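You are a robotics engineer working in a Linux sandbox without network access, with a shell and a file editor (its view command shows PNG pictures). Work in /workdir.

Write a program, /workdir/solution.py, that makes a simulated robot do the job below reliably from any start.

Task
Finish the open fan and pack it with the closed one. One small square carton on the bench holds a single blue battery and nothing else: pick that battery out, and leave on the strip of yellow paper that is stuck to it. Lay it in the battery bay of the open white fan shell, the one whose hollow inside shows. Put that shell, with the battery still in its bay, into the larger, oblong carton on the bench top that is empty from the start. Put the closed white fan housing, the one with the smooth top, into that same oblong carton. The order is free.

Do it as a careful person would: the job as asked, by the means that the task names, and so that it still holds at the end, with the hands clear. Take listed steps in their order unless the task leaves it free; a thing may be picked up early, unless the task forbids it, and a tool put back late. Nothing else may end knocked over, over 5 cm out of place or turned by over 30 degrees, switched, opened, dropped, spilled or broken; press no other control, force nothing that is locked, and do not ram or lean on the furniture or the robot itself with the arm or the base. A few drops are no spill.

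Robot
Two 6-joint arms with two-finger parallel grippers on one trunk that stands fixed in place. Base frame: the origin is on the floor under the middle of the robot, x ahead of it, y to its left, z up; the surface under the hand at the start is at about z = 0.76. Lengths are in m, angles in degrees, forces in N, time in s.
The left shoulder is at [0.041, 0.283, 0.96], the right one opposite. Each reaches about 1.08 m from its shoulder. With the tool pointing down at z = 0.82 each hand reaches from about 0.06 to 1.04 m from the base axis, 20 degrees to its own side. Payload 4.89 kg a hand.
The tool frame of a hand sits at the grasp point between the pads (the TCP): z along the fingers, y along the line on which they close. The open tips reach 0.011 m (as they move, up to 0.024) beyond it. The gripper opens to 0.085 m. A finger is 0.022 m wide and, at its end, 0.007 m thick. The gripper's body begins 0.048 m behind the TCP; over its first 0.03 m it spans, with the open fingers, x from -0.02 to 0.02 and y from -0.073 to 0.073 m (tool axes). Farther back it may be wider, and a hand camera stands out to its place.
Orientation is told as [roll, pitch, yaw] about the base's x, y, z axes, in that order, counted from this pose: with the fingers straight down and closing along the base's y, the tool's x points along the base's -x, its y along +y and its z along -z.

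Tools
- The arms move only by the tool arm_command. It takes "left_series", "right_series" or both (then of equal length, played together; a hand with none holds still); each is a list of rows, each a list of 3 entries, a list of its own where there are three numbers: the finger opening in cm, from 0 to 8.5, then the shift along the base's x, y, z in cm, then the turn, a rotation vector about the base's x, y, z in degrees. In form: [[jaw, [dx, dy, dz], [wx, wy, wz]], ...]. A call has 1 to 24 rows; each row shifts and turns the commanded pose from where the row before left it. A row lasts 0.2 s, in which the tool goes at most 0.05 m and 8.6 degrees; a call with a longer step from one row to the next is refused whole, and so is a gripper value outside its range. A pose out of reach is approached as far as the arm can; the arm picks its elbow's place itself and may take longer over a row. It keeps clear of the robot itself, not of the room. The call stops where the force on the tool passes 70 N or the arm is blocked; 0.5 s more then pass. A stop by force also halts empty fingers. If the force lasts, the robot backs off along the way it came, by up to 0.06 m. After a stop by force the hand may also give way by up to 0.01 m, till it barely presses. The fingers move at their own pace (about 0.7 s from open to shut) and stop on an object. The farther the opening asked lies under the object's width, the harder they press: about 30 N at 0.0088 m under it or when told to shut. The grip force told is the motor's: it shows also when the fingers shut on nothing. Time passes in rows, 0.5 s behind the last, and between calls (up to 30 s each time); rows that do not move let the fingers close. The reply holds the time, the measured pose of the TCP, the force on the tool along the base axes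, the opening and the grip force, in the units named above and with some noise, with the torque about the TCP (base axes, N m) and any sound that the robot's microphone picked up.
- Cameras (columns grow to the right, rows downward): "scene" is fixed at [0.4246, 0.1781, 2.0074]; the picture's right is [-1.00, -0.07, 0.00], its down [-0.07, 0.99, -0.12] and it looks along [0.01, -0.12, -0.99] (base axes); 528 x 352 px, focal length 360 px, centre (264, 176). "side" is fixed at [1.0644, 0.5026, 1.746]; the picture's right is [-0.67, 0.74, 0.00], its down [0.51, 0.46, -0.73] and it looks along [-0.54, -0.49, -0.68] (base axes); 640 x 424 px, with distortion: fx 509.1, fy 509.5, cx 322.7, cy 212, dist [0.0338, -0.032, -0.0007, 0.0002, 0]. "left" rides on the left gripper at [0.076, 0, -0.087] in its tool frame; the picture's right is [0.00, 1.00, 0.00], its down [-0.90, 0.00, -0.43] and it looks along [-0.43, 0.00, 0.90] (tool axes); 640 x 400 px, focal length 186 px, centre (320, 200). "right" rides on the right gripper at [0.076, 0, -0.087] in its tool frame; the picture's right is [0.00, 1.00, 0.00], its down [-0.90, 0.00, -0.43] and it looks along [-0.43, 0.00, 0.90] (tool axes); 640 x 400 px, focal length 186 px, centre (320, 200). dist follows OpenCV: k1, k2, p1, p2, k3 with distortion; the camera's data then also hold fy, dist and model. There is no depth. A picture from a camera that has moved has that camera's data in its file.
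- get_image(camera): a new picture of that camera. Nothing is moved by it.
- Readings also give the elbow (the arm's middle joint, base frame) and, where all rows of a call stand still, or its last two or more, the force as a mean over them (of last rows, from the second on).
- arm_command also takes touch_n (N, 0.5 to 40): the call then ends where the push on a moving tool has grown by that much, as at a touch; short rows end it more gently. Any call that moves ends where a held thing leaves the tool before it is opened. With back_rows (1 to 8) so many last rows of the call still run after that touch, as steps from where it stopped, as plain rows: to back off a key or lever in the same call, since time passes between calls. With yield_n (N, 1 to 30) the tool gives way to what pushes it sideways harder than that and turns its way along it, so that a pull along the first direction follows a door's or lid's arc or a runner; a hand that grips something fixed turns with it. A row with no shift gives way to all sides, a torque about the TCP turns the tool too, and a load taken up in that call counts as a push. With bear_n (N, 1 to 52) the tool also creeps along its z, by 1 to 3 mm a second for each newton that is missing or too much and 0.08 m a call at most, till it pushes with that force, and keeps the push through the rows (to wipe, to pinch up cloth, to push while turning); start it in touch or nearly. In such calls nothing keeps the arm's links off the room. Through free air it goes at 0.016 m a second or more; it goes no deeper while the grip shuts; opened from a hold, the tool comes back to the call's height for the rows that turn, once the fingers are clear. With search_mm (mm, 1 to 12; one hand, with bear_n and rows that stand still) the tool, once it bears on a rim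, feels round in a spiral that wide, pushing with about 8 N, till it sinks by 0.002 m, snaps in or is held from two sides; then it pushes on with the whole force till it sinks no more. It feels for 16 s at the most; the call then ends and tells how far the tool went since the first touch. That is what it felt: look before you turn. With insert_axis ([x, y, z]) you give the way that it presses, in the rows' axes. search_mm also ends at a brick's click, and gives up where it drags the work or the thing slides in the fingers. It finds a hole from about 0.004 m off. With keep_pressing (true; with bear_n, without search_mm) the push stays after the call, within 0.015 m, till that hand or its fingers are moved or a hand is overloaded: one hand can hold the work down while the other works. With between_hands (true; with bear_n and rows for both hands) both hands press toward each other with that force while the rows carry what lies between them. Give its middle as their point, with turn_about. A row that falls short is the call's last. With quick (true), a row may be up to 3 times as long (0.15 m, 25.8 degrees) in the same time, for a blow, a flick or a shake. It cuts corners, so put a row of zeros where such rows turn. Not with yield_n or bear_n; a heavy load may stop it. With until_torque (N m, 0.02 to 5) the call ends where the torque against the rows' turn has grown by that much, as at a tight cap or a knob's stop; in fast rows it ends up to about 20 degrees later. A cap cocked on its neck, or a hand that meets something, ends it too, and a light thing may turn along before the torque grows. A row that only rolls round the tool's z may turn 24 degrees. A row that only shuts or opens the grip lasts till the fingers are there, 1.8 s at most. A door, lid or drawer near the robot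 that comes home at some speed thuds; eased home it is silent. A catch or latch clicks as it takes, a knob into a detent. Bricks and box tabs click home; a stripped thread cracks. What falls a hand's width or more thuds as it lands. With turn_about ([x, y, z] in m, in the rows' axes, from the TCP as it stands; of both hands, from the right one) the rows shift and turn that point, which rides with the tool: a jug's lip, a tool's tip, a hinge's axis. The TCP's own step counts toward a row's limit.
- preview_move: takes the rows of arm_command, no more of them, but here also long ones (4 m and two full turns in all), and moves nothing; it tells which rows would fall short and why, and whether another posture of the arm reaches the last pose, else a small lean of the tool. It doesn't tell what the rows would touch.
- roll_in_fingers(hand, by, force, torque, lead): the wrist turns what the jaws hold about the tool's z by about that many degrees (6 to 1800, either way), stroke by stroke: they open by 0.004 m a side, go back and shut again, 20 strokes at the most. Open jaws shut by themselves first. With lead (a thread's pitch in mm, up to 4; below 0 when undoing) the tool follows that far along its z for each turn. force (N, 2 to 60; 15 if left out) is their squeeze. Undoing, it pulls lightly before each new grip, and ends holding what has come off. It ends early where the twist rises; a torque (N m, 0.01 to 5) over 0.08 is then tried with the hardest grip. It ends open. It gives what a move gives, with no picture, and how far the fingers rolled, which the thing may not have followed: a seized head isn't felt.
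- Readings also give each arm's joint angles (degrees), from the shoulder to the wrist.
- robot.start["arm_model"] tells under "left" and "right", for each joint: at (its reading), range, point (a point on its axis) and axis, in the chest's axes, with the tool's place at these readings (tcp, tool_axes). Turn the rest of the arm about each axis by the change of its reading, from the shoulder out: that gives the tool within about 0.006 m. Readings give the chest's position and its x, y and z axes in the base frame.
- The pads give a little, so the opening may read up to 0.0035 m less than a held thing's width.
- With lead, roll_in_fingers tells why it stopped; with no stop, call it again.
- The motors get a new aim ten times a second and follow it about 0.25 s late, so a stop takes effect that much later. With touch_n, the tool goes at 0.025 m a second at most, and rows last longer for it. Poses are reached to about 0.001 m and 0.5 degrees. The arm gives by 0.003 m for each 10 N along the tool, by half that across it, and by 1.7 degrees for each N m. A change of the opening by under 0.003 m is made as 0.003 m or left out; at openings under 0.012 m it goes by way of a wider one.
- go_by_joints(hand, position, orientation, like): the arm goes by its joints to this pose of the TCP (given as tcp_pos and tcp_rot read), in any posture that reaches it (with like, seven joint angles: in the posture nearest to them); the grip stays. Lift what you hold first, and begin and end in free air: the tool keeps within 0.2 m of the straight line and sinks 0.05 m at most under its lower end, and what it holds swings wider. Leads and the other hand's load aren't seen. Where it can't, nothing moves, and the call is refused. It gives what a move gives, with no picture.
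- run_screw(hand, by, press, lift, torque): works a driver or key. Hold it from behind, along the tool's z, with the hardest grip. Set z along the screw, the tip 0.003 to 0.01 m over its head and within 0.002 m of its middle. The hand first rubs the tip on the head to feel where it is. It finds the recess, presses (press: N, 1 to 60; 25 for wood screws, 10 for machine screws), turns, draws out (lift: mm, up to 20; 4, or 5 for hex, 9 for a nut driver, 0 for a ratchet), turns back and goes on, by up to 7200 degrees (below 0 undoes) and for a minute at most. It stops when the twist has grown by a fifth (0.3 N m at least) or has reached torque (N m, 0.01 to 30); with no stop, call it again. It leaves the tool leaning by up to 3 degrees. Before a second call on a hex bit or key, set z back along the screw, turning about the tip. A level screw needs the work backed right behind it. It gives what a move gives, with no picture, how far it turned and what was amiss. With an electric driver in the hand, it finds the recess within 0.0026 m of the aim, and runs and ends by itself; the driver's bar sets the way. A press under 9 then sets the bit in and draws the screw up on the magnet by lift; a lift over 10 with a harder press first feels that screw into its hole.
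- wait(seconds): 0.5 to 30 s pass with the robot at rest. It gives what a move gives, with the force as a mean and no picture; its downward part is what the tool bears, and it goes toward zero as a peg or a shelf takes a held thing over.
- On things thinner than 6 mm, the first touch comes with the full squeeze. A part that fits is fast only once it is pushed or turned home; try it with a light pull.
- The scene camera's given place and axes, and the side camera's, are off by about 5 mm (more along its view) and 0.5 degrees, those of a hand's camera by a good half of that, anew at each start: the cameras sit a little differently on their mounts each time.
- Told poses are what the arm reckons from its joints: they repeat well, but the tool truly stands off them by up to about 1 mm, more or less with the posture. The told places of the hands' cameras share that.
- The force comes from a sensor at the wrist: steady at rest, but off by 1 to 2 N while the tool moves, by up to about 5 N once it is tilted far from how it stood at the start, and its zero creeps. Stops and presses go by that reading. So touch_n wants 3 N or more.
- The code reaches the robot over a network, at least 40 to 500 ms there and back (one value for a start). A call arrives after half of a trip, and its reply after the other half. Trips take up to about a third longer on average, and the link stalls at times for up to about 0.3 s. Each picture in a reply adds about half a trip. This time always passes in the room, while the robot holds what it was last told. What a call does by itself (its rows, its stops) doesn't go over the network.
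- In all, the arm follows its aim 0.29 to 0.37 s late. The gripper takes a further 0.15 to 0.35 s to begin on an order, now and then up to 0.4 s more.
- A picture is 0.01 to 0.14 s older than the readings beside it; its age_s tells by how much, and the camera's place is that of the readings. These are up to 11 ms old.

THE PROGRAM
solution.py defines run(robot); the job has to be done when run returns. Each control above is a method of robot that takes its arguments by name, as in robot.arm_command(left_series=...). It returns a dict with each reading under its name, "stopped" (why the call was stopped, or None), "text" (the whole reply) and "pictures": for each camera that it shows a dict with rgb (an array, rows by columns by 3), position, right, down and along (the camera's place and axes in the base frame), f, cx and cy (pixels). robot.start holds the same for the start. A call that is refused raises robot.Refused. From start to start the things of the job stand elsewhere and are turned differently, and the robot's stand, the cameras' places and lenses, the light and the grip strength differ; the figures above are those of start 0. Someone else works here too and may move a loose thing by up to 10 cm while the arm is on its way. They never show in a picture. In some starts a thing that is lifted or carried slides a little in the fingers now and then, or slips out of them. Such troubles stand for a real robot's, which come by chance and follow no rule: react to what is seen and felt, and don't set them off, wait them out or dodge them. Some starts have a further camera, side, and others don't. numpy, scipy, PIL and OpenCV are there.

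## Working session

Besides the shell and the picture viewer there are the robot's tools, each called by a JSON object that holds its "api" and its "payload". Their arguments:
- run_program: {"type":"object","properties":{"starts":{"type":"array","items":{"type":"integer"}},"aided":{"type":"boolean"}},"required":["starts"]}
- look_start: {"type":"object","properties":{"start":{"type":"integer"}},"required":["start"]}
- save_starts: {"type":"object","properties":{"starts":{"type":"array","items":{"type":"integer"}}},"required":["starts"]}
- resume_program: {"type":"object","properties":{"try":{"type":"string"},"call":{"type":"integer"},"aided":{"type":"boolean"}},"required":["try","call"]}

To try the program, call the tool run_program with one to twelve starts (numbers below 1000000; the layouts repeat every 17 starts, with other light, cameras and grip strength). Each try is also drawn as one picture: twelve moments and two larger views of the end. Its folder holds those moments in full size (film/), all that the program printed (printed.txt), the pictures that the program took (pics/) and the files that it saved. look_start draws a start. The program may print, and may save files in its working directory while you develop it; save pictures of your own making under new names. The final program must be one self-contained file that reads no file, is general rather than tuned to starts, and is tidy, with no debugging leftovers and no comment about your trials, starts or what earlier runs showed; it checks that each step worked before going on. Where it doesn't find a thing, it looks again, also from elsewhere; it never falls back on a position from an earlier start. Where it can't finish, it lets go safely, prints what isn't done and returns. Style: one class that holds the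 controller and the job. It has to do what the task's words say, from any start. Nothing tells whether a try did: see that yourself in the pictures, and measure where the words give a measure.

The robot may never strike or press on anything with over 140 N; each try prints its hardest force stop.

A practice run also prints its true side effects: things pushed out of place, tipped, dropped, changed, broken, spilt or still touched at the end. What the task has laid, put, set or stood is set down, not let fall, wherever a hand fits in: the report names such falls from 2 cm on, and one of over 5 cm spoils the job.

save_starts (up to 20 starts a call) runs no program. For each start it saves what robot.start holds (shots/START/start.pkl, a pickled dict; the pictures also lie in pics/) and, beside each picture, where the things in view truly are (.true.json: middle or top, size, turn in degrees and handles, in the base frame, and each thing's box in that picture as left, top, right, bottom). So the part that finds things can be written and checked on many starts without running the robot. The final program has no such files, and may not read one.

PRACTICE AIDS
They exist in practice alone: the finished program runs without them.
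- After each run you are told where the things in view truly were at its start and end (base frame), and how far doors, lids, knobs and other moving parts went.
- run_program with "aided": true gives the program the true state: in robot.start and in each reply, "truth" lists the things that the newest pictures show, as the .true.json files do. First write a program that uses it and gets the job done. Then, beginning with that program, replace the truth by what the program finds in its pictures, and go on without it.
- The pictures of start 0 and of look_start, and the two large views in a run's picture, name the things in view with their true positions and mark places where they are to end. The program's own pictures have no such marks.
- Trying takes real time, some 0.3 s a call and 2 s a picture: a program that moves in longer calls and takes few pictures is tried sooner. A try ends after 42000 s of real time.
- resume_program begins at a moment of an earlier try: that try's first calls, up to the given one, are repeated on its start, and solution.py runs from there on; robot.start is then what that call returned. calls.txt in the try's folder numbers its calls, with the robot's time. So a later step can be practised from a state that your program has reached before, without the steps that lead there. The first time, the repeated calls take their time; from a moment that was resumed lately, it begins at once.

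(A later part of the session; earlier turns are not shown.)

```bash
cd /workdir; cat dev/build.sh; wc -l dev/part*.py; cat dev/part3.py
```

```text
#!/bin/bash
cd /workdir
cat dev/part1.py dev/part2.py dev/part3.py > dev/sol.py
cp dev/sol.py solution.py
if [ "$1" = dbg ]; then cat dev/tail.py >> solution.py; fi
python3 -c "import ast;ast.parse(open('solution.py').read())" && wc -l solution.py
   411 dev/part1.py
   412 dev/part1_v015.py
   412 dev/part1_v023.py
   411 dev/part1_v025.py
   157 dev/part2.py
   136 dev/part2_v015.py
   136 dev/part2_v019.py
   153 dev/part2_v023.py
   157 dev/part2_v025.py
   667 dev/part3.py
   594 dev/part3_v015.py
   640 dev/part3_v019.py
   667 dev/part3_v023.py
   667 dev/part3_v025.py
  5620 total


# --------------------------------------------------------------------------------------------------- job

PARTS = ("shell", "housing")
OTHER_PART = {"shell": "housing", "housing": "shell"}
TRAVEL_Z = RIM_Z + 28 * MM            # the fingers and their load cross the bench at this height
POISE = frame((0, 0, 28 * MM))        # a last approach begins this far back along the fingers
SURVEY = [(0.46, -0.22), (0.46, 0.16), (0.78, -0.35), (0.76, -0.05), (0.72, -0.62), (0.42, 0.40), (0.72, 0.28),
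          (0.40, -0.50), (0.30, 0.0)]
SURVEY_Z = 1.10
MATCH = 0.75                          # share of a shape's edges that have to show in a picture
ROOMY = 8 * MM                        # more clearance than this isn't worth a less liked grip
SEAT = frame((-2.5 * MM, 0, 11 * MM))  # the battery's pose in the shell
HANDOVER = (0.5, 0, 1.1)              # where one hand passes a thing to the other
MAX_SETBACKS, MAX_CENTRINGS = 16, 4


class FanPacker:
    """Drives the arms, keeps track of the things and does the job. A step that fails raises RuntimeError."""

    def __init__(self, robot):
        self.robot = robot
        self.readings = robot.start
        self.hand = "left"            # the hand at work; the other one waits high up
        self.opening = FULLY_OPEN
        self.mounts = {}              # calibrated offsets of the hand cameras
        self.shapes = {"shell": FAN, "housing": FAN, "battery": BATTERY, **CARTONS}
        self.poses = {}               # where each thing was last seen
        self.fallen = set()           # things that slipped out of the fingers and may lie any way
        self.other_batteries = []
        self.free_spot = None         # where the shell lay on the bench
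        self.load = None
        self.centrings = 0
        self.mishaps = []             # which hand stood where when a step failed
        self.done = {"battery": False, "shell": False, "housing": False}

    # ------------------------------------------------------------------------------------------- the job

    def work(self):
        for _ in range(MAX_SETBACKS):
            try:
                self.finish_job()
                break
            except (RuntimeError, self.robot.Refused) as setback:
                print(f"Setback: {setback}.")
                self.mishaps.append((self.hand, self.hand_pose()))
        try:
            self.withdraw()
        except (RuntimeError, self.robot.Refused) as setback:
            print(f"Setback while withdrawing: {setback}.")
        goals = {"battery": "the battery isn't in the shell's bay", "shell": "the shell isn't in the oblong carton",
                 "housing": "the housing isn't in the oblong carton"}
        missing = [goals[name] for name, done in self.done.items() if not done]
        print(f"Not done: {'; '.join(missing)}." if missing else "Done: the fan is finished and packed.")

    def finish_job(self):
        """Move one thing after the other, and look at the results before each, till nothing is left to do."""
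        if not self.mounts:
            self.use("right")
        self.look_around([name for name in (*PARTS, *CARTONS) if name not in self.poses])
        for _ in range(10):
            if not self.load:
                name = self.next_thing()
                if name is None:
                    return
                if name in PARTS and self.choose_grip(name, SIDES).room < -2 * MM:
                    self.push_clear(name)
                    continue
                self.pick(name)
            if self.load.name == "battery":
                self.lay_battery()
            elif self.load.name == "shell" and not self.done["battery"]:
                self.right_shell()
            else:
                self.pack_part()
        raise RuntimeError("things don't stay where they are put")

    def next_thing(self):
        """Look at how far the job is. Gives the thing to move next, freshly located, or None at the end."""
        self.find("oblong carton")
        self.done["battery"] = self.battery_seated(self.find("shell"))
        while self.done["battery"] and self.centre_battery():
            self.done["battery"] = self.battery_seated(self.find("shell"))
        self.done["shell"] = self.packed("shell")
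        if not self.done["battery"]:
            if self.shapes["shell"] is FAN_BACK or tilt_of(self.poses["shell"]) > 6 * DEG:
                return "shell"
            if "battery" not in self.poses:
                self.spot(self.find("square carton"), "battery")
            self.find("battery")
            return "battery"
        if self.wants_packing("shell"):
            return "shell"
        self.find("housing")
        self.done["housing"] = self.packed("housing")
        return "housing" if self.wants_packing("housing") else None

    def wants_packing(self, name):
        """A fan part that has fallen into the carton is laid down anew too, if it is easy to take."""
        return not self.done[name] or name in self.fallen and self.choose_grip(name, SIDES).room > 2 * MM

    def battery_seated(self, view):
        """Whether the picture shows a battery between the ribs of the shell's bay."""
        seat = self.poses["shell"] @ SEAT
        for pose in lying_batteries(view, lambda point: seat[2, 3]):
            ends = in_frame(seat, placed(pose, np.outer([-1, 1], [BATTERY_LENGTH / 2, 0, 0])))
            if self.shapes["shell"] is FAN and abs(ends[:, 0].mean()) < 18 * MM and np.abs(ends[:, 1]).max() < 6.5 * MM:
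                self.poses["battery"] = pose
                return True
        return False

    def packed(self, name):
        """Whether a fan part lies wholly within the oblong carton and under its rim."""
        body = placed(self.poses[name], self.shapes[name].body)
        beyond = beyond_walls("oblong carton", self.poses["oblong carton"], body)
        return beyond.max() < 0 and body[:, 2].max() + FAN_TOP[1][-1] < RIM_Z

    def pick(self, name):
        choice = self.choose_grip(name, SIDES)
        if choice.hand != self.hand:
            self.use(choice.hand)
            self.find(name)
            choice = self.choose_grip(name, [self.hand])
        if choice.room < -5 * MM:
            raise RuntimeError(f"there is no room for the fingers round the {name}")
        grip = choice.grip
        self.opening = grip.opening
        self.travel(self.raised(self.poses[name] @ grip.pose @ POISE))
        self.lower(self.poses[name] @ grip.pose @ POISE)
        if name != "battery":
            self.confirm(name)
        askew = name == "battery" and self.on_shell(self.poses[name][:3, 3])
        self.lower(self.poses[name] @ grip.pose, spare=15 * MM if askew else 3 * MM)
        self.take_hold(name, grip)
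        if name == "shell" and self.free_spot is None:
            self.free_spot = self.poses[name]
        self.done[name] = False
        self.fallen.discard(name)
        self.rise()

    def take_hold(self, name, grip):
        self.set_opening(grip.width - SQUEEZE)
        if not self.gripping() or abs(self.reading("gripper_width") - grip.width) > 6 * MM:
            self.set_opening(grip.opening)
            raise RuntimeError(f"the fingers didn't get hold of the {name}")
        self.load = SimpleNamespace(name=name, pose=grip.pose, width=grip.width, origin=self.poses[name])

    def lay_battery(self):
        """Let go of the battery as deep in the bay as the fingers go without wedging in the shell."""
        self.find("shell")
        self.travel(self.raised(self.release_pose()))
        self.lower(frame((0, 0, 20 * MM)) @ self.release_pose())
        self.confirm("shell")
        self.lower(self.release_pose(), spare=4 * MM)
        self.let_go()

    def centre_battery(self):
        """Slide a battery that sticks out of its bay at one end back into it. Tells whether that was tried."""
        seat, battery = self.poses["shell"] @ SEAT, self.poses["battery"]
        along = in_frame(seat, battery[:3, 3])[0]
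        if abs(along) < 4 * MM or self.centrings == MAX_CENTRINGS:
            return False
        self.centrings += 1
        top = self.roomiest_pose(fingertip_poses(placed(seat, (along, 0, BATTERY_RADIUS)), yaw_of(seat)), 0, "shell")
        self.poke(frame((0, 0, 12 * MM)) @ top)
        self.move(frame((0, 0, -6 * MM)) @ top, pace=1.5 * MM, touch_n=3)
        self.move(frame(-along * seat[:3, 0]) @ self.hand_pose(), pace=2 * MM, bear_n=3)
        self.rise()
        return True

    def push_clear(self, name):
        """Push a fan part away from what it lies against, so that the fingers get room round it."""
        start, end, expected = self.choose_push(name)
        self.poke(start)
        self.move(end, pace=4 * MM, touch_n=4)
        self.note(name, expected)
        self.rise()

    def poke(self, pose):
        """Bring the shut fingers down to a pose."""
        self.set_opening(0)
        self.travel(self.raised(pose))
        self.lower(pose)

    def right_shell(self):
        """Lay the held shell, which had fallen, flat and face up on the bench to take its battery again."""
        if self.shapes["shell"] is FAN_BACK:
            self.turn_over()
        self.spot(self.look_from([frame((*self.free_spot[:2, 3], 1.0), yaw) for yaw in (0, np.pi)]), "battery")
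        self.set_down(self.places_on_bench())

    def turn_over(self):
        """Pass the shell, which is held by its back, to the other hand, which takes it by its face."""
        giver, given = self.hand, self.load
        taker = "left" if giver == "right" else "right"
< truncated lines 257-435 >
... points, obstacles)
        near, far = sorted(carton @ SLOTS, key=lambda slot: arm_posture("right", slot)[0])
        return roomiest_near([far], points, obstacles + [fan_obstacle(FAN, near)])

    def places_on_bench(self):
        """Poses for the held fan part round the spot where the shell first lay, the roomiest first."""
        poses = poses_around(self.free_spot, MM * np.arange(-60, 61, 30), DEG * np.arange(0, 360, 45))
        room = clearance(poses, self.carried_points(self.load.name, self.load),
                         self.obstacles(self.free_spot, self.load.name)).clip(None, 3 * ROOMY)
        return poses[np.argsort([0.05 * apart(pose, self.free_spot) for pose in poses] - room)]

    def release_pose(self):
        """The hand's pose that holds the battery level over its seat, with the fingertips at the shell's rim."""
        shell = self.poses["shell"]
        points = gripper_points(self.load.width + LEEWAY)
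        poses = [shell @ SEAT @ frame(yaw=yaw, roll=roll) @ self.load.pose
                 for yaw in (0, np.pi) for roll in DEG * np.arange(-20, 21, 5)]
        poses = [frame((0, 0, shell[2, 3] + 19 * MM - placed(pose, points)[:, 2].min())) @ pose for pose in poses]
        return self.roomiest_pose(poses, self.load.width + LEEWAY, "shell")

    def roomiest_pose(self, poses, opening, name):
        """Of the hand's poses over a thing, one in reach that has room and leans little."""
        room = clearance(poses, gripper_points(opening), self.obstacles(self.poses[name], name)).clip(None, 3 * MM)
        choices = [(space / MM - 30 * tilt_of(pose) - 0.3 * abs(arm_posture(self.hand, pose)[1])
                    - 2 * self.failures_at(self.hand, pose), pose)
                   for space, pose in zip(room, poses) if space > -3 * MM and self.gets_to(self.hand, pose)]
        if not choices:
            raise RuntimeError(f"the {self.hand} hand can't get at the {name}")
        return max(choices, key=lambda choice: choice[0])[1]

    # ------------------------------------------------------------------------------------------- looking

    def find(self, name):
        """Locate a thing from right above it, searching where it has gone. Gives that close picture."""
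        for _ in range(4):
            if name in self.poses:
                expected = self.poses[name]
                view = self.look_from(self.viewpoints(name))
                if self.spot(view, name):
                    if apart(expected, self.poses[name]) < 20 * MM:
                        return view
                    continue
            self.look_around([name])
        raise RuntimeError(f"the {name} can't be made out from close by")

    def viewpoints(self, name):
        """Poses of the hand from which its camera sees a thing whole and nearly from straight above."""
        pose = self.poses[name]
        if name in CARTONS:
            z, ahead, turns = 0.97, 0.015, np.arange(4) * np.pi / 2
        else:
            z, ahead, turns = 0.89, 0.06 if name == "battery" else 0.04, (0, np.pi)
        z = max(z, pose[2, 3] + 0.12)
        return [frame((*pose[:2, 3], z), yaw_of(pose) + turn) @ frame((ahead, 0, 0)) for turn in turns]

    def look_around(self, names):
        """Look from high up, first where the things were and then over the whole bench, till all are seen."""
        spots = [self.poses[name][:2, 3] for name in names if name in self.poses] + SURVEY
        for yaw, z in ((0, SURVEY_Z), (50 * DEG, SURVEY_Z - 0.1)):
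            for spot in spots:
                if not names:
                    return
                view = self.look_from([frame((*spot, z), yaw)])
                names = [name for name in names if not self.spot(view, name)]
        if names:
            raise RuntimeError(f"nowhere to be seen: the {', the '.join(names)}")

    def look_from(self, viewpoints):
        """A picture from the easiest of these poses, by the other hand if this one is free and falls far short."""
        def effort(hand, pose):
            return apart(pose, drawn_in(hand, pose)) + 0.01 * abs(arm_posture(hand, pose)[1])

        if not self.load:
            self.use(min(SIDES, key=lambda hand: min(effort(hand, pose) for pose in viewpoints)
                         + 0.08 * (hand != self.hand)))
            self.opening = FULLY_OPEN
        return self.look(drawn_in(self.hand, min(viewpoints, key=lambda pose: effort(self.hand, pose))))

    def look(self, pose=None):
        """A picture by the hand's camera. It also shows how the load sits in the fingers."""
        if pose is not None:
            self.travel(pose)
        picture = self.robot.get_image(camera=self.hand)["pictures"][self.hand]
        view = make_view(picture, self.mounts.get(self.hand, np.zeros(6)), self.hand_pose(),
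                         self.reading("gripper_width"))
        if self.load:
            self.measure_load(view)
        return view

    def measure_load(self, view):
        shape = self.shapes[self.load.name]
        pose = held_battery(view, self.load_pose()) if shape is BATTERY else held_fan(view, shape, self.load_pose())
        if pose is not None:
            self.load.pose = np.linalg.inv(pose) @ self.hand_pose()
        hide(view, placed(self.load_pose(), shape.points))

    def confirm(self, name):
        """Check from just above a fan part that it still lies there, and take its pose from this picture."""
        expected = self.poses[name]
        fit = self.fit(self.look(), name, self.shapes[name], expected, 0.3)
        if not fit or apart(expected, fit.pose) > 6 * MM:
            raise RuntimeError(f"the {name} isn't where it was")
        self.note(name, fit.pose)

    def spot(self, view, name):
        """Look for a thing in a picture, first where it was. Notes its pose and tells whether it is there."""
        if name == "battery":
            return self.spot_battery(view)
        for shape, guess, least_shown in self.guesses(view, name):
            fit = self.fit(view, name, shape, guess, least_shown)
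            if fit and self.recognises(view, name, shape, fit):
                self.shapes[name] = shape
                self.note(name, fit.pose)
                return True
        return False

    def guesses(self, view, name):
        """Shapes and rough poses that a thing may have in a picture, and how much of it has to show there."""
        if name in self.poses:
            yield self.shapes[name], self.poses[name], 0.3
        shapes = [FAN, FAN_BACK] if name in self.fallen else [self.shapes[name]]
        for z, shape in itertools.product([BENCH_Z, BENCH_Z + 0.04][:len(shapes)], shapes):
            for guess in search(view, shape, z, 4):
                yield shape, guess, 0.6

    def fit(self, view, name, shape, guess, least_shown):
        """The fit of a thing's shape to the picture near a guess, or None if that shape doesn't show there."""
        z = BENCH_Z if name in CARTONS else self.floor_z(guess)
        fit = refine(view, shape, frame((*guess[:2, 3], z), yaw_of(guess)))
        if name in self.fallen and fit.match < 0.9:   # it may lie on something, or lean on it
            leaning = refine(view, shape, guess, ANY_WAY, (10, 8, 6, 4, 2, 2))
            if leaning.match > fit.match + 0.15:
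                fit = leaning
        height = fit.pose[2, 3] - z
        if abs(height) < 6 * MM and tilt_of(fit.pose) < 6 * DEG:
            fit.pose = frame((*fit.pose[:2, 3], z), yaw_of(fit.pose))
        if (fit.match < MATCH or fit.shown < least_shown or tilt_of(fit.pose) > 50 * DEG
                or not -15 * MM < height < (0.1 if name in self.fallen else 15 * MM)):
            return None
        return fit

    def recognises(self, view, name, shape, fit):
        """Whether what has this shape is that thing: a carton is brown inside, the shell hollow, the housing not."""
        if name in CARTONS:
            return card_share(view, fit.pose, shape.half) > (0.3 if name in self.poses else 0.8)
        if shape is FAN_BACK:
            return fit.match > 0.85 and apart(fit.pose, self.poses[OTHER_PART[name]]) > 0.03
        shade = hollow_shade(view, fit.pose)
        return shade is None or (shade < 0.8) == (name == "shell")

    def spot_battery(self, view):
        """The battery is the single one in the square carton; later, the nearest one that isn't another."""
        found = [pose for pose in lying_batteries(view, self.battery_z)
                 if all(apart(pose, other) > 0.03 for other in self.other_batteries)]
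        if "battery" in self.poses:
            last = self.poses["battery"]
            ours = sorted((pose for pose in found if apart(pose, last) < 0.25), key=lambda pose: apart(pose, last))[:1]
        else:
            ours = [pose for pose in found if self.inside("square carton", pose)]
        if len(ours) != 1:
            return False
        self.poses["battery"] = ours[0]
        self.other_batteries += [pose for pose in found if pose is not ours[0]]
        return True

    def note(self, name, pose):
        """Keep a thing's new pose. What lay in it is expected to have gone along."""
        if name in CARTONS and name in self.poses:
            old = self.poses[name]
            pose = pose @ frame(yaw=np.pi * (pose[:3, 0] @ old[:3, 0] < 0))
            if apart(old, pose) > 10 * MM:
                for other in [other for other in self.poses if other not in CARTONS]:
                    if self.inside(name, self.poses[other]):
                        self.poses[other] = pose @ np.linalg.inv(old) @ self.poses[other]
        if name == "shell" and self.done["battery"]:
            self.poses["battery"] = pose @ SEAT
        self.poses[name] = pose

    def calibrate_camera(self):
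        """Find how the camera sits on its mount, from three pictures of the shell with the hand turned."""
        shell = self.poses.pop("shell")
        self.opening = FULLY_OPEN
        above = frame((*shell[:2, 3], 0.89))
        straight = arm_posture(self.hand, above)[2]
        yaw = yaw_of(shell) + np.pi * (abs(wrapped(yaw_of(shell) - straight)) > np.pi / 2)
        views = [self.look(drawn_in(self.hand, above @ frame(yaw=yaw + turn) @ frame((0.055, 0, 0))))
                 for turn in DEG * np.array([-80, 0, 80])]
        mount, shell, match = calibrate(views, shell)
        if match < MATCH:
            raise RuntimeError("the pictures for calibrating the camera don't agree")
        self.mounts[self.hand], self.poses["shell"] = mount, shell

    # -------------------------------------------------------------------------------------------- moving

    def reading(self, name):
        return self.readings[f"{self.hand}_{name}"]

    def hand_pose(self):
        return frame(self.reading("tcp_pos"), *np.radians(self.reading("tcp_rot"))[::-1])

    def gripping(self):
        return self.reading("grasp_force") > 3

    def use(self, hand):
        """Make this the hand at work, with the other one out of its way and its camera calibrated."""
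        if hand != self.hand:
            self.park()
            self.hand = hand
        if hand not in self.mounts and "shell" in self.poses and "shell" not in self.fallen:
            self.calibrate_camera()

    def park(self):
        self.rise()
        self.opening = FULLY_OPEN
        pose = self.hand_pose()
        if pose[2, 3] < 1.0:
            self.move(drawn_in(self.hand, frame((*pose[:2, 3], 1.0), yaw_of(pose))))
        self.move(frame((0.42, 0.45 * SIDES[self.hand], 1.42)))

    def rise(self):
        """Come up to the travelling height; empty fingers first back away along their length."""
        pose = self.hand_pose()
        if pose[2, 3] < self.raised(pose)[2, 3] - 10 * MM:
            opening = self.opening
            if not self.load:
                self.opening = self.reading("gripper_width")
                pose = pose @ POISE
                self.move(pose, pace=15 * MM)
            self.move(self.raised(pose), pace=25 * MM)
            self.opening = opening

    def travel(self, goal):
        self.rise()
        self.move(goal, pace=35 * MM if self.load else 48 * MM)

    def lower(self, goal, spare=3 * MM):
        """Go down to a pose, feeling for anything in the way; a touch within spare of it is no hindrance."""
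        if apart(self.hand_pose(), goal) > 25 * MM:
            raise RuntimeError("the arm can't get over its aim")
        self.move(goal, pace=10 * MM, touch_n=4)
        if self.hand_pose()[2, 3] > goal[2, 3] + spare or apart(self.hand_pose(), goal) > 4 * MM:
            raise RuntimeError("the hand was held up on its way down")

    def move(self, goal, pace=48 * MM, **feel):
        """Go straight to a pose by at most pace a row, turning the way that the wrist allows.

        feel holds arm_command's options for contact. A move without them eases in and out.
        """
        ends = []
        for pose in (self.hand_pose(), goal):
            roll, pitch, _ = Rotation.from_matrix(pose[:3, :3]).as_euler("xyz")
            ends.append(np.r_[pose[:3, 3], roll, pitch, sum(arm_posture(self.hand, pose)[1:])])
        change = ends[1] - ends[0]
        rows = max(np.linalg.norm(change[:3]) / pace, np.linalg.norm(change[3:]) / (8 * DEG), 1) * (1 if feel else 1.5)
        calls = int(np.ceil(rows / 24))
        share = np.linspace(0, 1, int(np.ceil(rows / calls)) + 1)
        if not feel:
            share = share ** 2 * (3 - 2 * share)
        for call in range(calls):
            path = ends[0] + change * (call + share[:, None]) / calls
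            turns = Rotation.from_euler("xyz", path[:, 3:])
            stopped = self.play(np.diff(path[:, :3], axis=0), (turns[1:] * turns[:-1].inv()).as_rotvec(), **feel)
            if stopped and feel:
                return
            if stopped:
                raise RuntimeError(f"the arm stopped ({stopped})")

    def set_opening(self, opening):
        self.opening = opening
        self.play(np.zeros((4, 3)), np.zeros((4, 3)))

    def play(self, shifts, turns, **feel):
        """Send one call to the arm and check that the load is still there. Gives why the call stopped, or None."""
        jaw = float(100 * min(self.opening, FULLY_OPEN))
        rows = [[jaw, (100 * shift).tolist(), (turn / DEG).tolist()] for shift, turn in zip(shifts, turns)]
        self.readings = self.robot.arm_command(**{f"{self.hand}_series": rows}, **feel)
        if self.load and not self.gripping():
            name = self.load.name
            self.fallen.add(name)
            self.unload()
            self.done["battery"] &= name != "shell"
            raise RuntimeError(f"the {name} slipped out of the fingers")
        return self.readings["stopped"]

    def unload(self):
        """Note that the load now lies under the hand."""
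        pose = self.load_pose()
        self.note(self.load.name, frame((*pose[:2, 3], self.floor_z(pose)), yaw_of(pose)))
        self.load = None


def run(robot):
    FanPacker(robot).work()
```

```bash
cd /workdir; sed -n 170,375p dev/part3.py
```

```text
        return True

    def push_clear(self, name):
        """Push a fan part away from what it lies against, so that the fingers get room round it."""
        start, end, expected = self.choose_push(name)
        self.poke(start)
        self.move(end, pace=4 * MM, touch_n=4)
        self.note(name, expected)
        self.rise()

    def poke(self, pose):
        """Bring the shut fingers down to a pose."""
        self.set_opening(0)
        self.travel(self.raised(pose))
        self.lower(pose)

    def right_shell(self):
        """Lay the held shell, which had fallen, flat and face up on the bench to take its battery again."""
        if self.shapes["shell"] is FAN_BACK:
            self.turn_over()
        self.spot(self.look_from([frame((*self.free_spot[:2, 3], 1.0), yaw) for yaw in (0, np.pi)]), "battery")
        self.set_down(self.places_on_bench())

    def turn_over(self):
        """Pass the shell, which is held by its back, to the other hand, which takes it by its face."""
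        giver, given = self.hand, self.load
        taker = "left" if giver == "right" else "right"
        facing = frame(HANDOVER, SIDES[taker] * 45 * DEG, roll=-SIDES[taker] * 90 * DEG)
        self.look(facing @ frame(roll=np.pi))
        face = self.load_pose() @ frame((0, 0, FAN_TOP[1][-1]), roll=np.pi)
        grip = min((grip for grip in FAN.grips if abs(grip.pose[0, 3] - given.pose[0, 3]) > 32 * MM),
                   key=lambda grip: grip.cost - 0.05 * np.sum((face @ grip.pose * facing)[:3, :3]))
        backed_off = frame((0, 0, 0.07))

        self.hand, self.opening, self.load = taker, grip.opening, None
        try:
            self.move(face @ grip.pose @ backed_off)
            self.move(face @ grip.pose, pace=10 * MM, touch_n=6)
            self.take_hold("shell", grip)
        except RuntimeError:
            self.move(face @ grip.pose @ backed_off)
            self.park()
            self.hand, self.opening, self.load = giver, given.width - SQUEEZE, given
            raise
        taken, self.shapes["shell"] = self.load, FAN
        self.hand, self.load = giver, None
        self.set_opening(FULLY_OPEN)
        self.move(self.hand_pose() @ backed_off, pace=15 * MM)
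        self.park()
        self.hand, self.opening, self.load = taker, taken.width - SQUEEZE, taken

    def pack_part(self):
        """Set the held fan part down in the oblong carton, or where another grip can take it on."""
        for _ in range(4):
            carton = self.poses["oblong carton"]
            goal = self.place_in_carton(self.load.name, self.load)
            view = self.look(drawn_in(self.hand, self.raised(goal @ self.load.pose)))
            if not self.spot(view, "oblong carton"):
                self.look_around(["oblong carton"])
            if apart(carton, self.poses["oblong carton"]) < 15 * MM:
                break
        else:
            raise RuntimeError("the oblong carton doesn't stay in its place")
        if self.inside("oblong carton", self.poses[OTHER_PART[self.load.name]]):
            self.spot(view, OTHER_PART[self.load.name])
        self.set_down([self.place_in_carton(self.load.name, self.load), *self.places_on_bench()])

    def set_down(self, places):
        """Lower the load till it touches, at the first of these places that is free and in reach, and let go."""
        points = self.carried_points(self.load.name, self.load)
        for place in places:
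            goal = place @ self.load.pose
            room = clearance([place], points, self.obstacles(place, self.load.name))[0]
            if room > -3 * MM and self.gets_to(self.hand, goal):
                self.travel(self.raised(goal))
                self.lower(frame((0, 0, 8 * MM)) @ goal)
                self.move(frame((0, 0, -8 * MM)) @ goal, pace=1.2 * MM, touch_n=3)
                self.let_go()
                return
        raise RuntimeError(f"there is no free place in reach for the {self.load.name}")

    def let_go(self):
        name, width = self.load.name, self.load.width
        self.unload()
        self.set_opening(width + LEEWAY)
        if self.gripping():
            raise RuntimeError(f"the fingers don't come free of the {name}")
        self.rise()

    def withdraw(self):
        """Put back what is still held and take the hand out of the way."""
        if self.load:
            self.travel(self.raised(self.load.origin @ self.load.pose))
            self.move(self.load.origin @ self.load.pose, pace=5 * MM, touch_n=4)
            self.let_go()
        self.park()

    # ------------------------------------------------------------------------------------------ planning

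    def inside(self, carton, pose):
        return carton in self.poses and beyond_walls(carton, self.poses[carton], pose[:3, 3]) < 0

    def floor_z(self, pose):
        return BENCH_Z + CARD * any(self.inside(carton, pose) for carton in CARTONS)

    def on_shell(self, point):
        shell = self.poses["shell"]
        return fan_obstacle(self.shapes["shell"], shell)(np.array([(*point[:2], shell[2, 3])]))[0] < 0

    def battery_z(self, point):
        """The height of the axis of a battery that lies at this point, other than in the bay."""
        return self.floor_z(frame(point)) + BATTERY_RADIUS + (10 * MM if self.on_shell(point) else MM)

    def obstacles(self, place, handled):
        """What stands in the way of a hand that works on a thing at this place."""
        batteries = list(self.other_batteries)
        if handled == "battery":
            parts = [name for name in PARTS if name != "shell" or not self.on_shell(place[:3, 3])]
        else:
            parts = [OTHER_PART[handled]]
            if "battery" in self.poses and not (self.done["battery"] or self.holds("battery")):
                batteries.append(self.poses["battery"])
        return ([carton_obstacle(name, self.poses[name], self.inside(name, place)) for name in CARTONS]
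                + [fan_obstacle(self.shapes[name], self.poses[name]) for name in parts]
                + [battery_obstacle(pose) for pose in batteries if apart(pose, place) < 0.25])

    def holds(self, name):
        return self.load is not None and self.load.name == name

    def carried_points(self, name, grip):
        """Points of a thing and of the gripper that lets go of it, in the thing's frame."""
        return np.vstack([self.shapes[name].body, placed(grip.pose, gripper_points(grip.width + LEEWAY))])

    def load_pose(self):
        return self.hand_pose() @ np.linalg.inv(self.load.pose)

    def raised(self, pose):
        """The hand's pose at the height where the fingers and their load pass over the cartons."""
        points = gripper_points(self.opening)
        if self.load:
            points = np.vstack([points, in_frame(self.load.pose, self.shapes[self.load.name].body)])
        return frame((0, 0, TRAVEL_Z - placed(pose, points)[:, 2].min())) @ pose

    def gets_to(self, hand, pose):
        return reaches(hand, pose) and reaches(hand, self.raised(pose))

    def failures_at(self, hand, pose):
        """How often a step has failed with this hand in about this pose, so that another one is tried next."""
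        return sum(hand == used and apart(pose, then) < 20 * MM and pose[:3, 0] @ then[:3, 0] > 0.9
                   for used, then in self.mishaps)

    def choose_grip(self, name, hands):
        """The hand and the grip that leave most room, both where the thing lies and where it is to go."""
        pose = self.poses[name]
        grips = self.shapes[name].grips
        if name == "battery":
            goal, at_goal = self.poses["shell"] @ SEAT, []
        else:
            goal = self.place_in_carton(name, grips[0])
            at_goal = self.obstacles(goal, name)
        at_start = self.obstacles(pose, name)
        choices = []
        for grip in grips:
            room = clearance([pose @ grip.pose], gripper_points(grip.opening), at_start)[0]
            room_at_goal = clearance([goal @ grip.pose], gripper_points(grip.width + LEEWAY), at_goal)[0]
            worth = min(room, ROOMY) + 2 * min(room, 0) + 0.5 * min(room_at_goal, ROOMY) - grip.cost
            for hand in hands:
                if self.gets_to(hand, pose @ grip.pose):
                    detour = 0 if self.gets_to(hand, goal @ grip.pose) else 8 * MM
                    twist = max(abs(arm_posture(hand, place @ grip.pose)[1]) for place in (pose, goal))
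                    effort = detour + MM * (2 * (hand != self.hand) + 0.3 * twist
                                            + 2 * self.failures_at(hand, pose @ grip.pose))
                    choices.append(SimpleNamespace(hand=hand, grip=grip, room=room, worth=worth - effort))
        if not choices:
            raise RuntimeError(f"the {name} is out of reach")
        return max(choices, key=lambda choice: choice.worth)

    def choose_push(self, name):
        """The hand's first and last pose in the push that frees a fan part best, and the part's pose after it."""
        pose, shape = self.poses[name], self.shapes[name]
        obstacles, fingers = self.obstacles(pose, name), gripper_points(0)
        pushes = [(point, normal, way) for point, normal in zip(*shape.sketch) for way in MM * np.array([20, 40])][::3]
        results = [pose @ pushed(point, -way * normal) for point, normal, way in pushes]
        room = np.mean([clearance(results, self.carried_points(name, grip), obstacles).clip(None, 2 * ROOMY)
                        for grip in shape.grips[:60:6]], 0)
        unjammed = np.flatnonzero(clearance(results, shape.body, obstacles) > -2 * MM)
        for best in unjammed[np.argsort(-room[unjammed])]:
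            point, normal, way = pushes[best]
            starts = fingertip_poses(placed(pose, (*point + 18 * MM * normal, 6 * MM)), yaw_of(pose))
            ends = frame(-(way + 6 * MM) * pose[:3, :2] @ normal) @ starts
            space = np.minimum(clearance(starts, fingers, [*obstacles, fan_obstacle(shape, pose)]),
                               clearance(ends, fingers, obstacles))
            for start, end in zip(starts[space > 3 * MM], ends[space > 3 * MM]):
                if all(self.gets_to(self.hand, at) and not self.failures_at(self.hand, at) for at in (start, end)):
                    return start, end, results[best]
        raise RuntimeError(f"the fingers can't get at the {name}")

    def place_in_carton(self, name, grip):
        """The best pose for a fan part in the oblong carton, beside the other part or beside room kept for it."""
        carton = self.poses["oblong carton"]
        points = self.carried_points(name, grip)
        obstacles = self.obstacles(carton, name)
        if self.inside("oblong carton", self.poses[OTHER_PART[name]]):
            poses = poses_around(carton @ frame((0, 0, CARD)), MM * np.arange(-60, 61, 12), DEG * np.arange(0, 360, 10))
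            guesses = poses[np.argsort(-clearance(poses, points[::3], obstacles))[:6]]
            return roomiest_near([*guesses, *(carton @ SLOTS)], points, obstacles)
```

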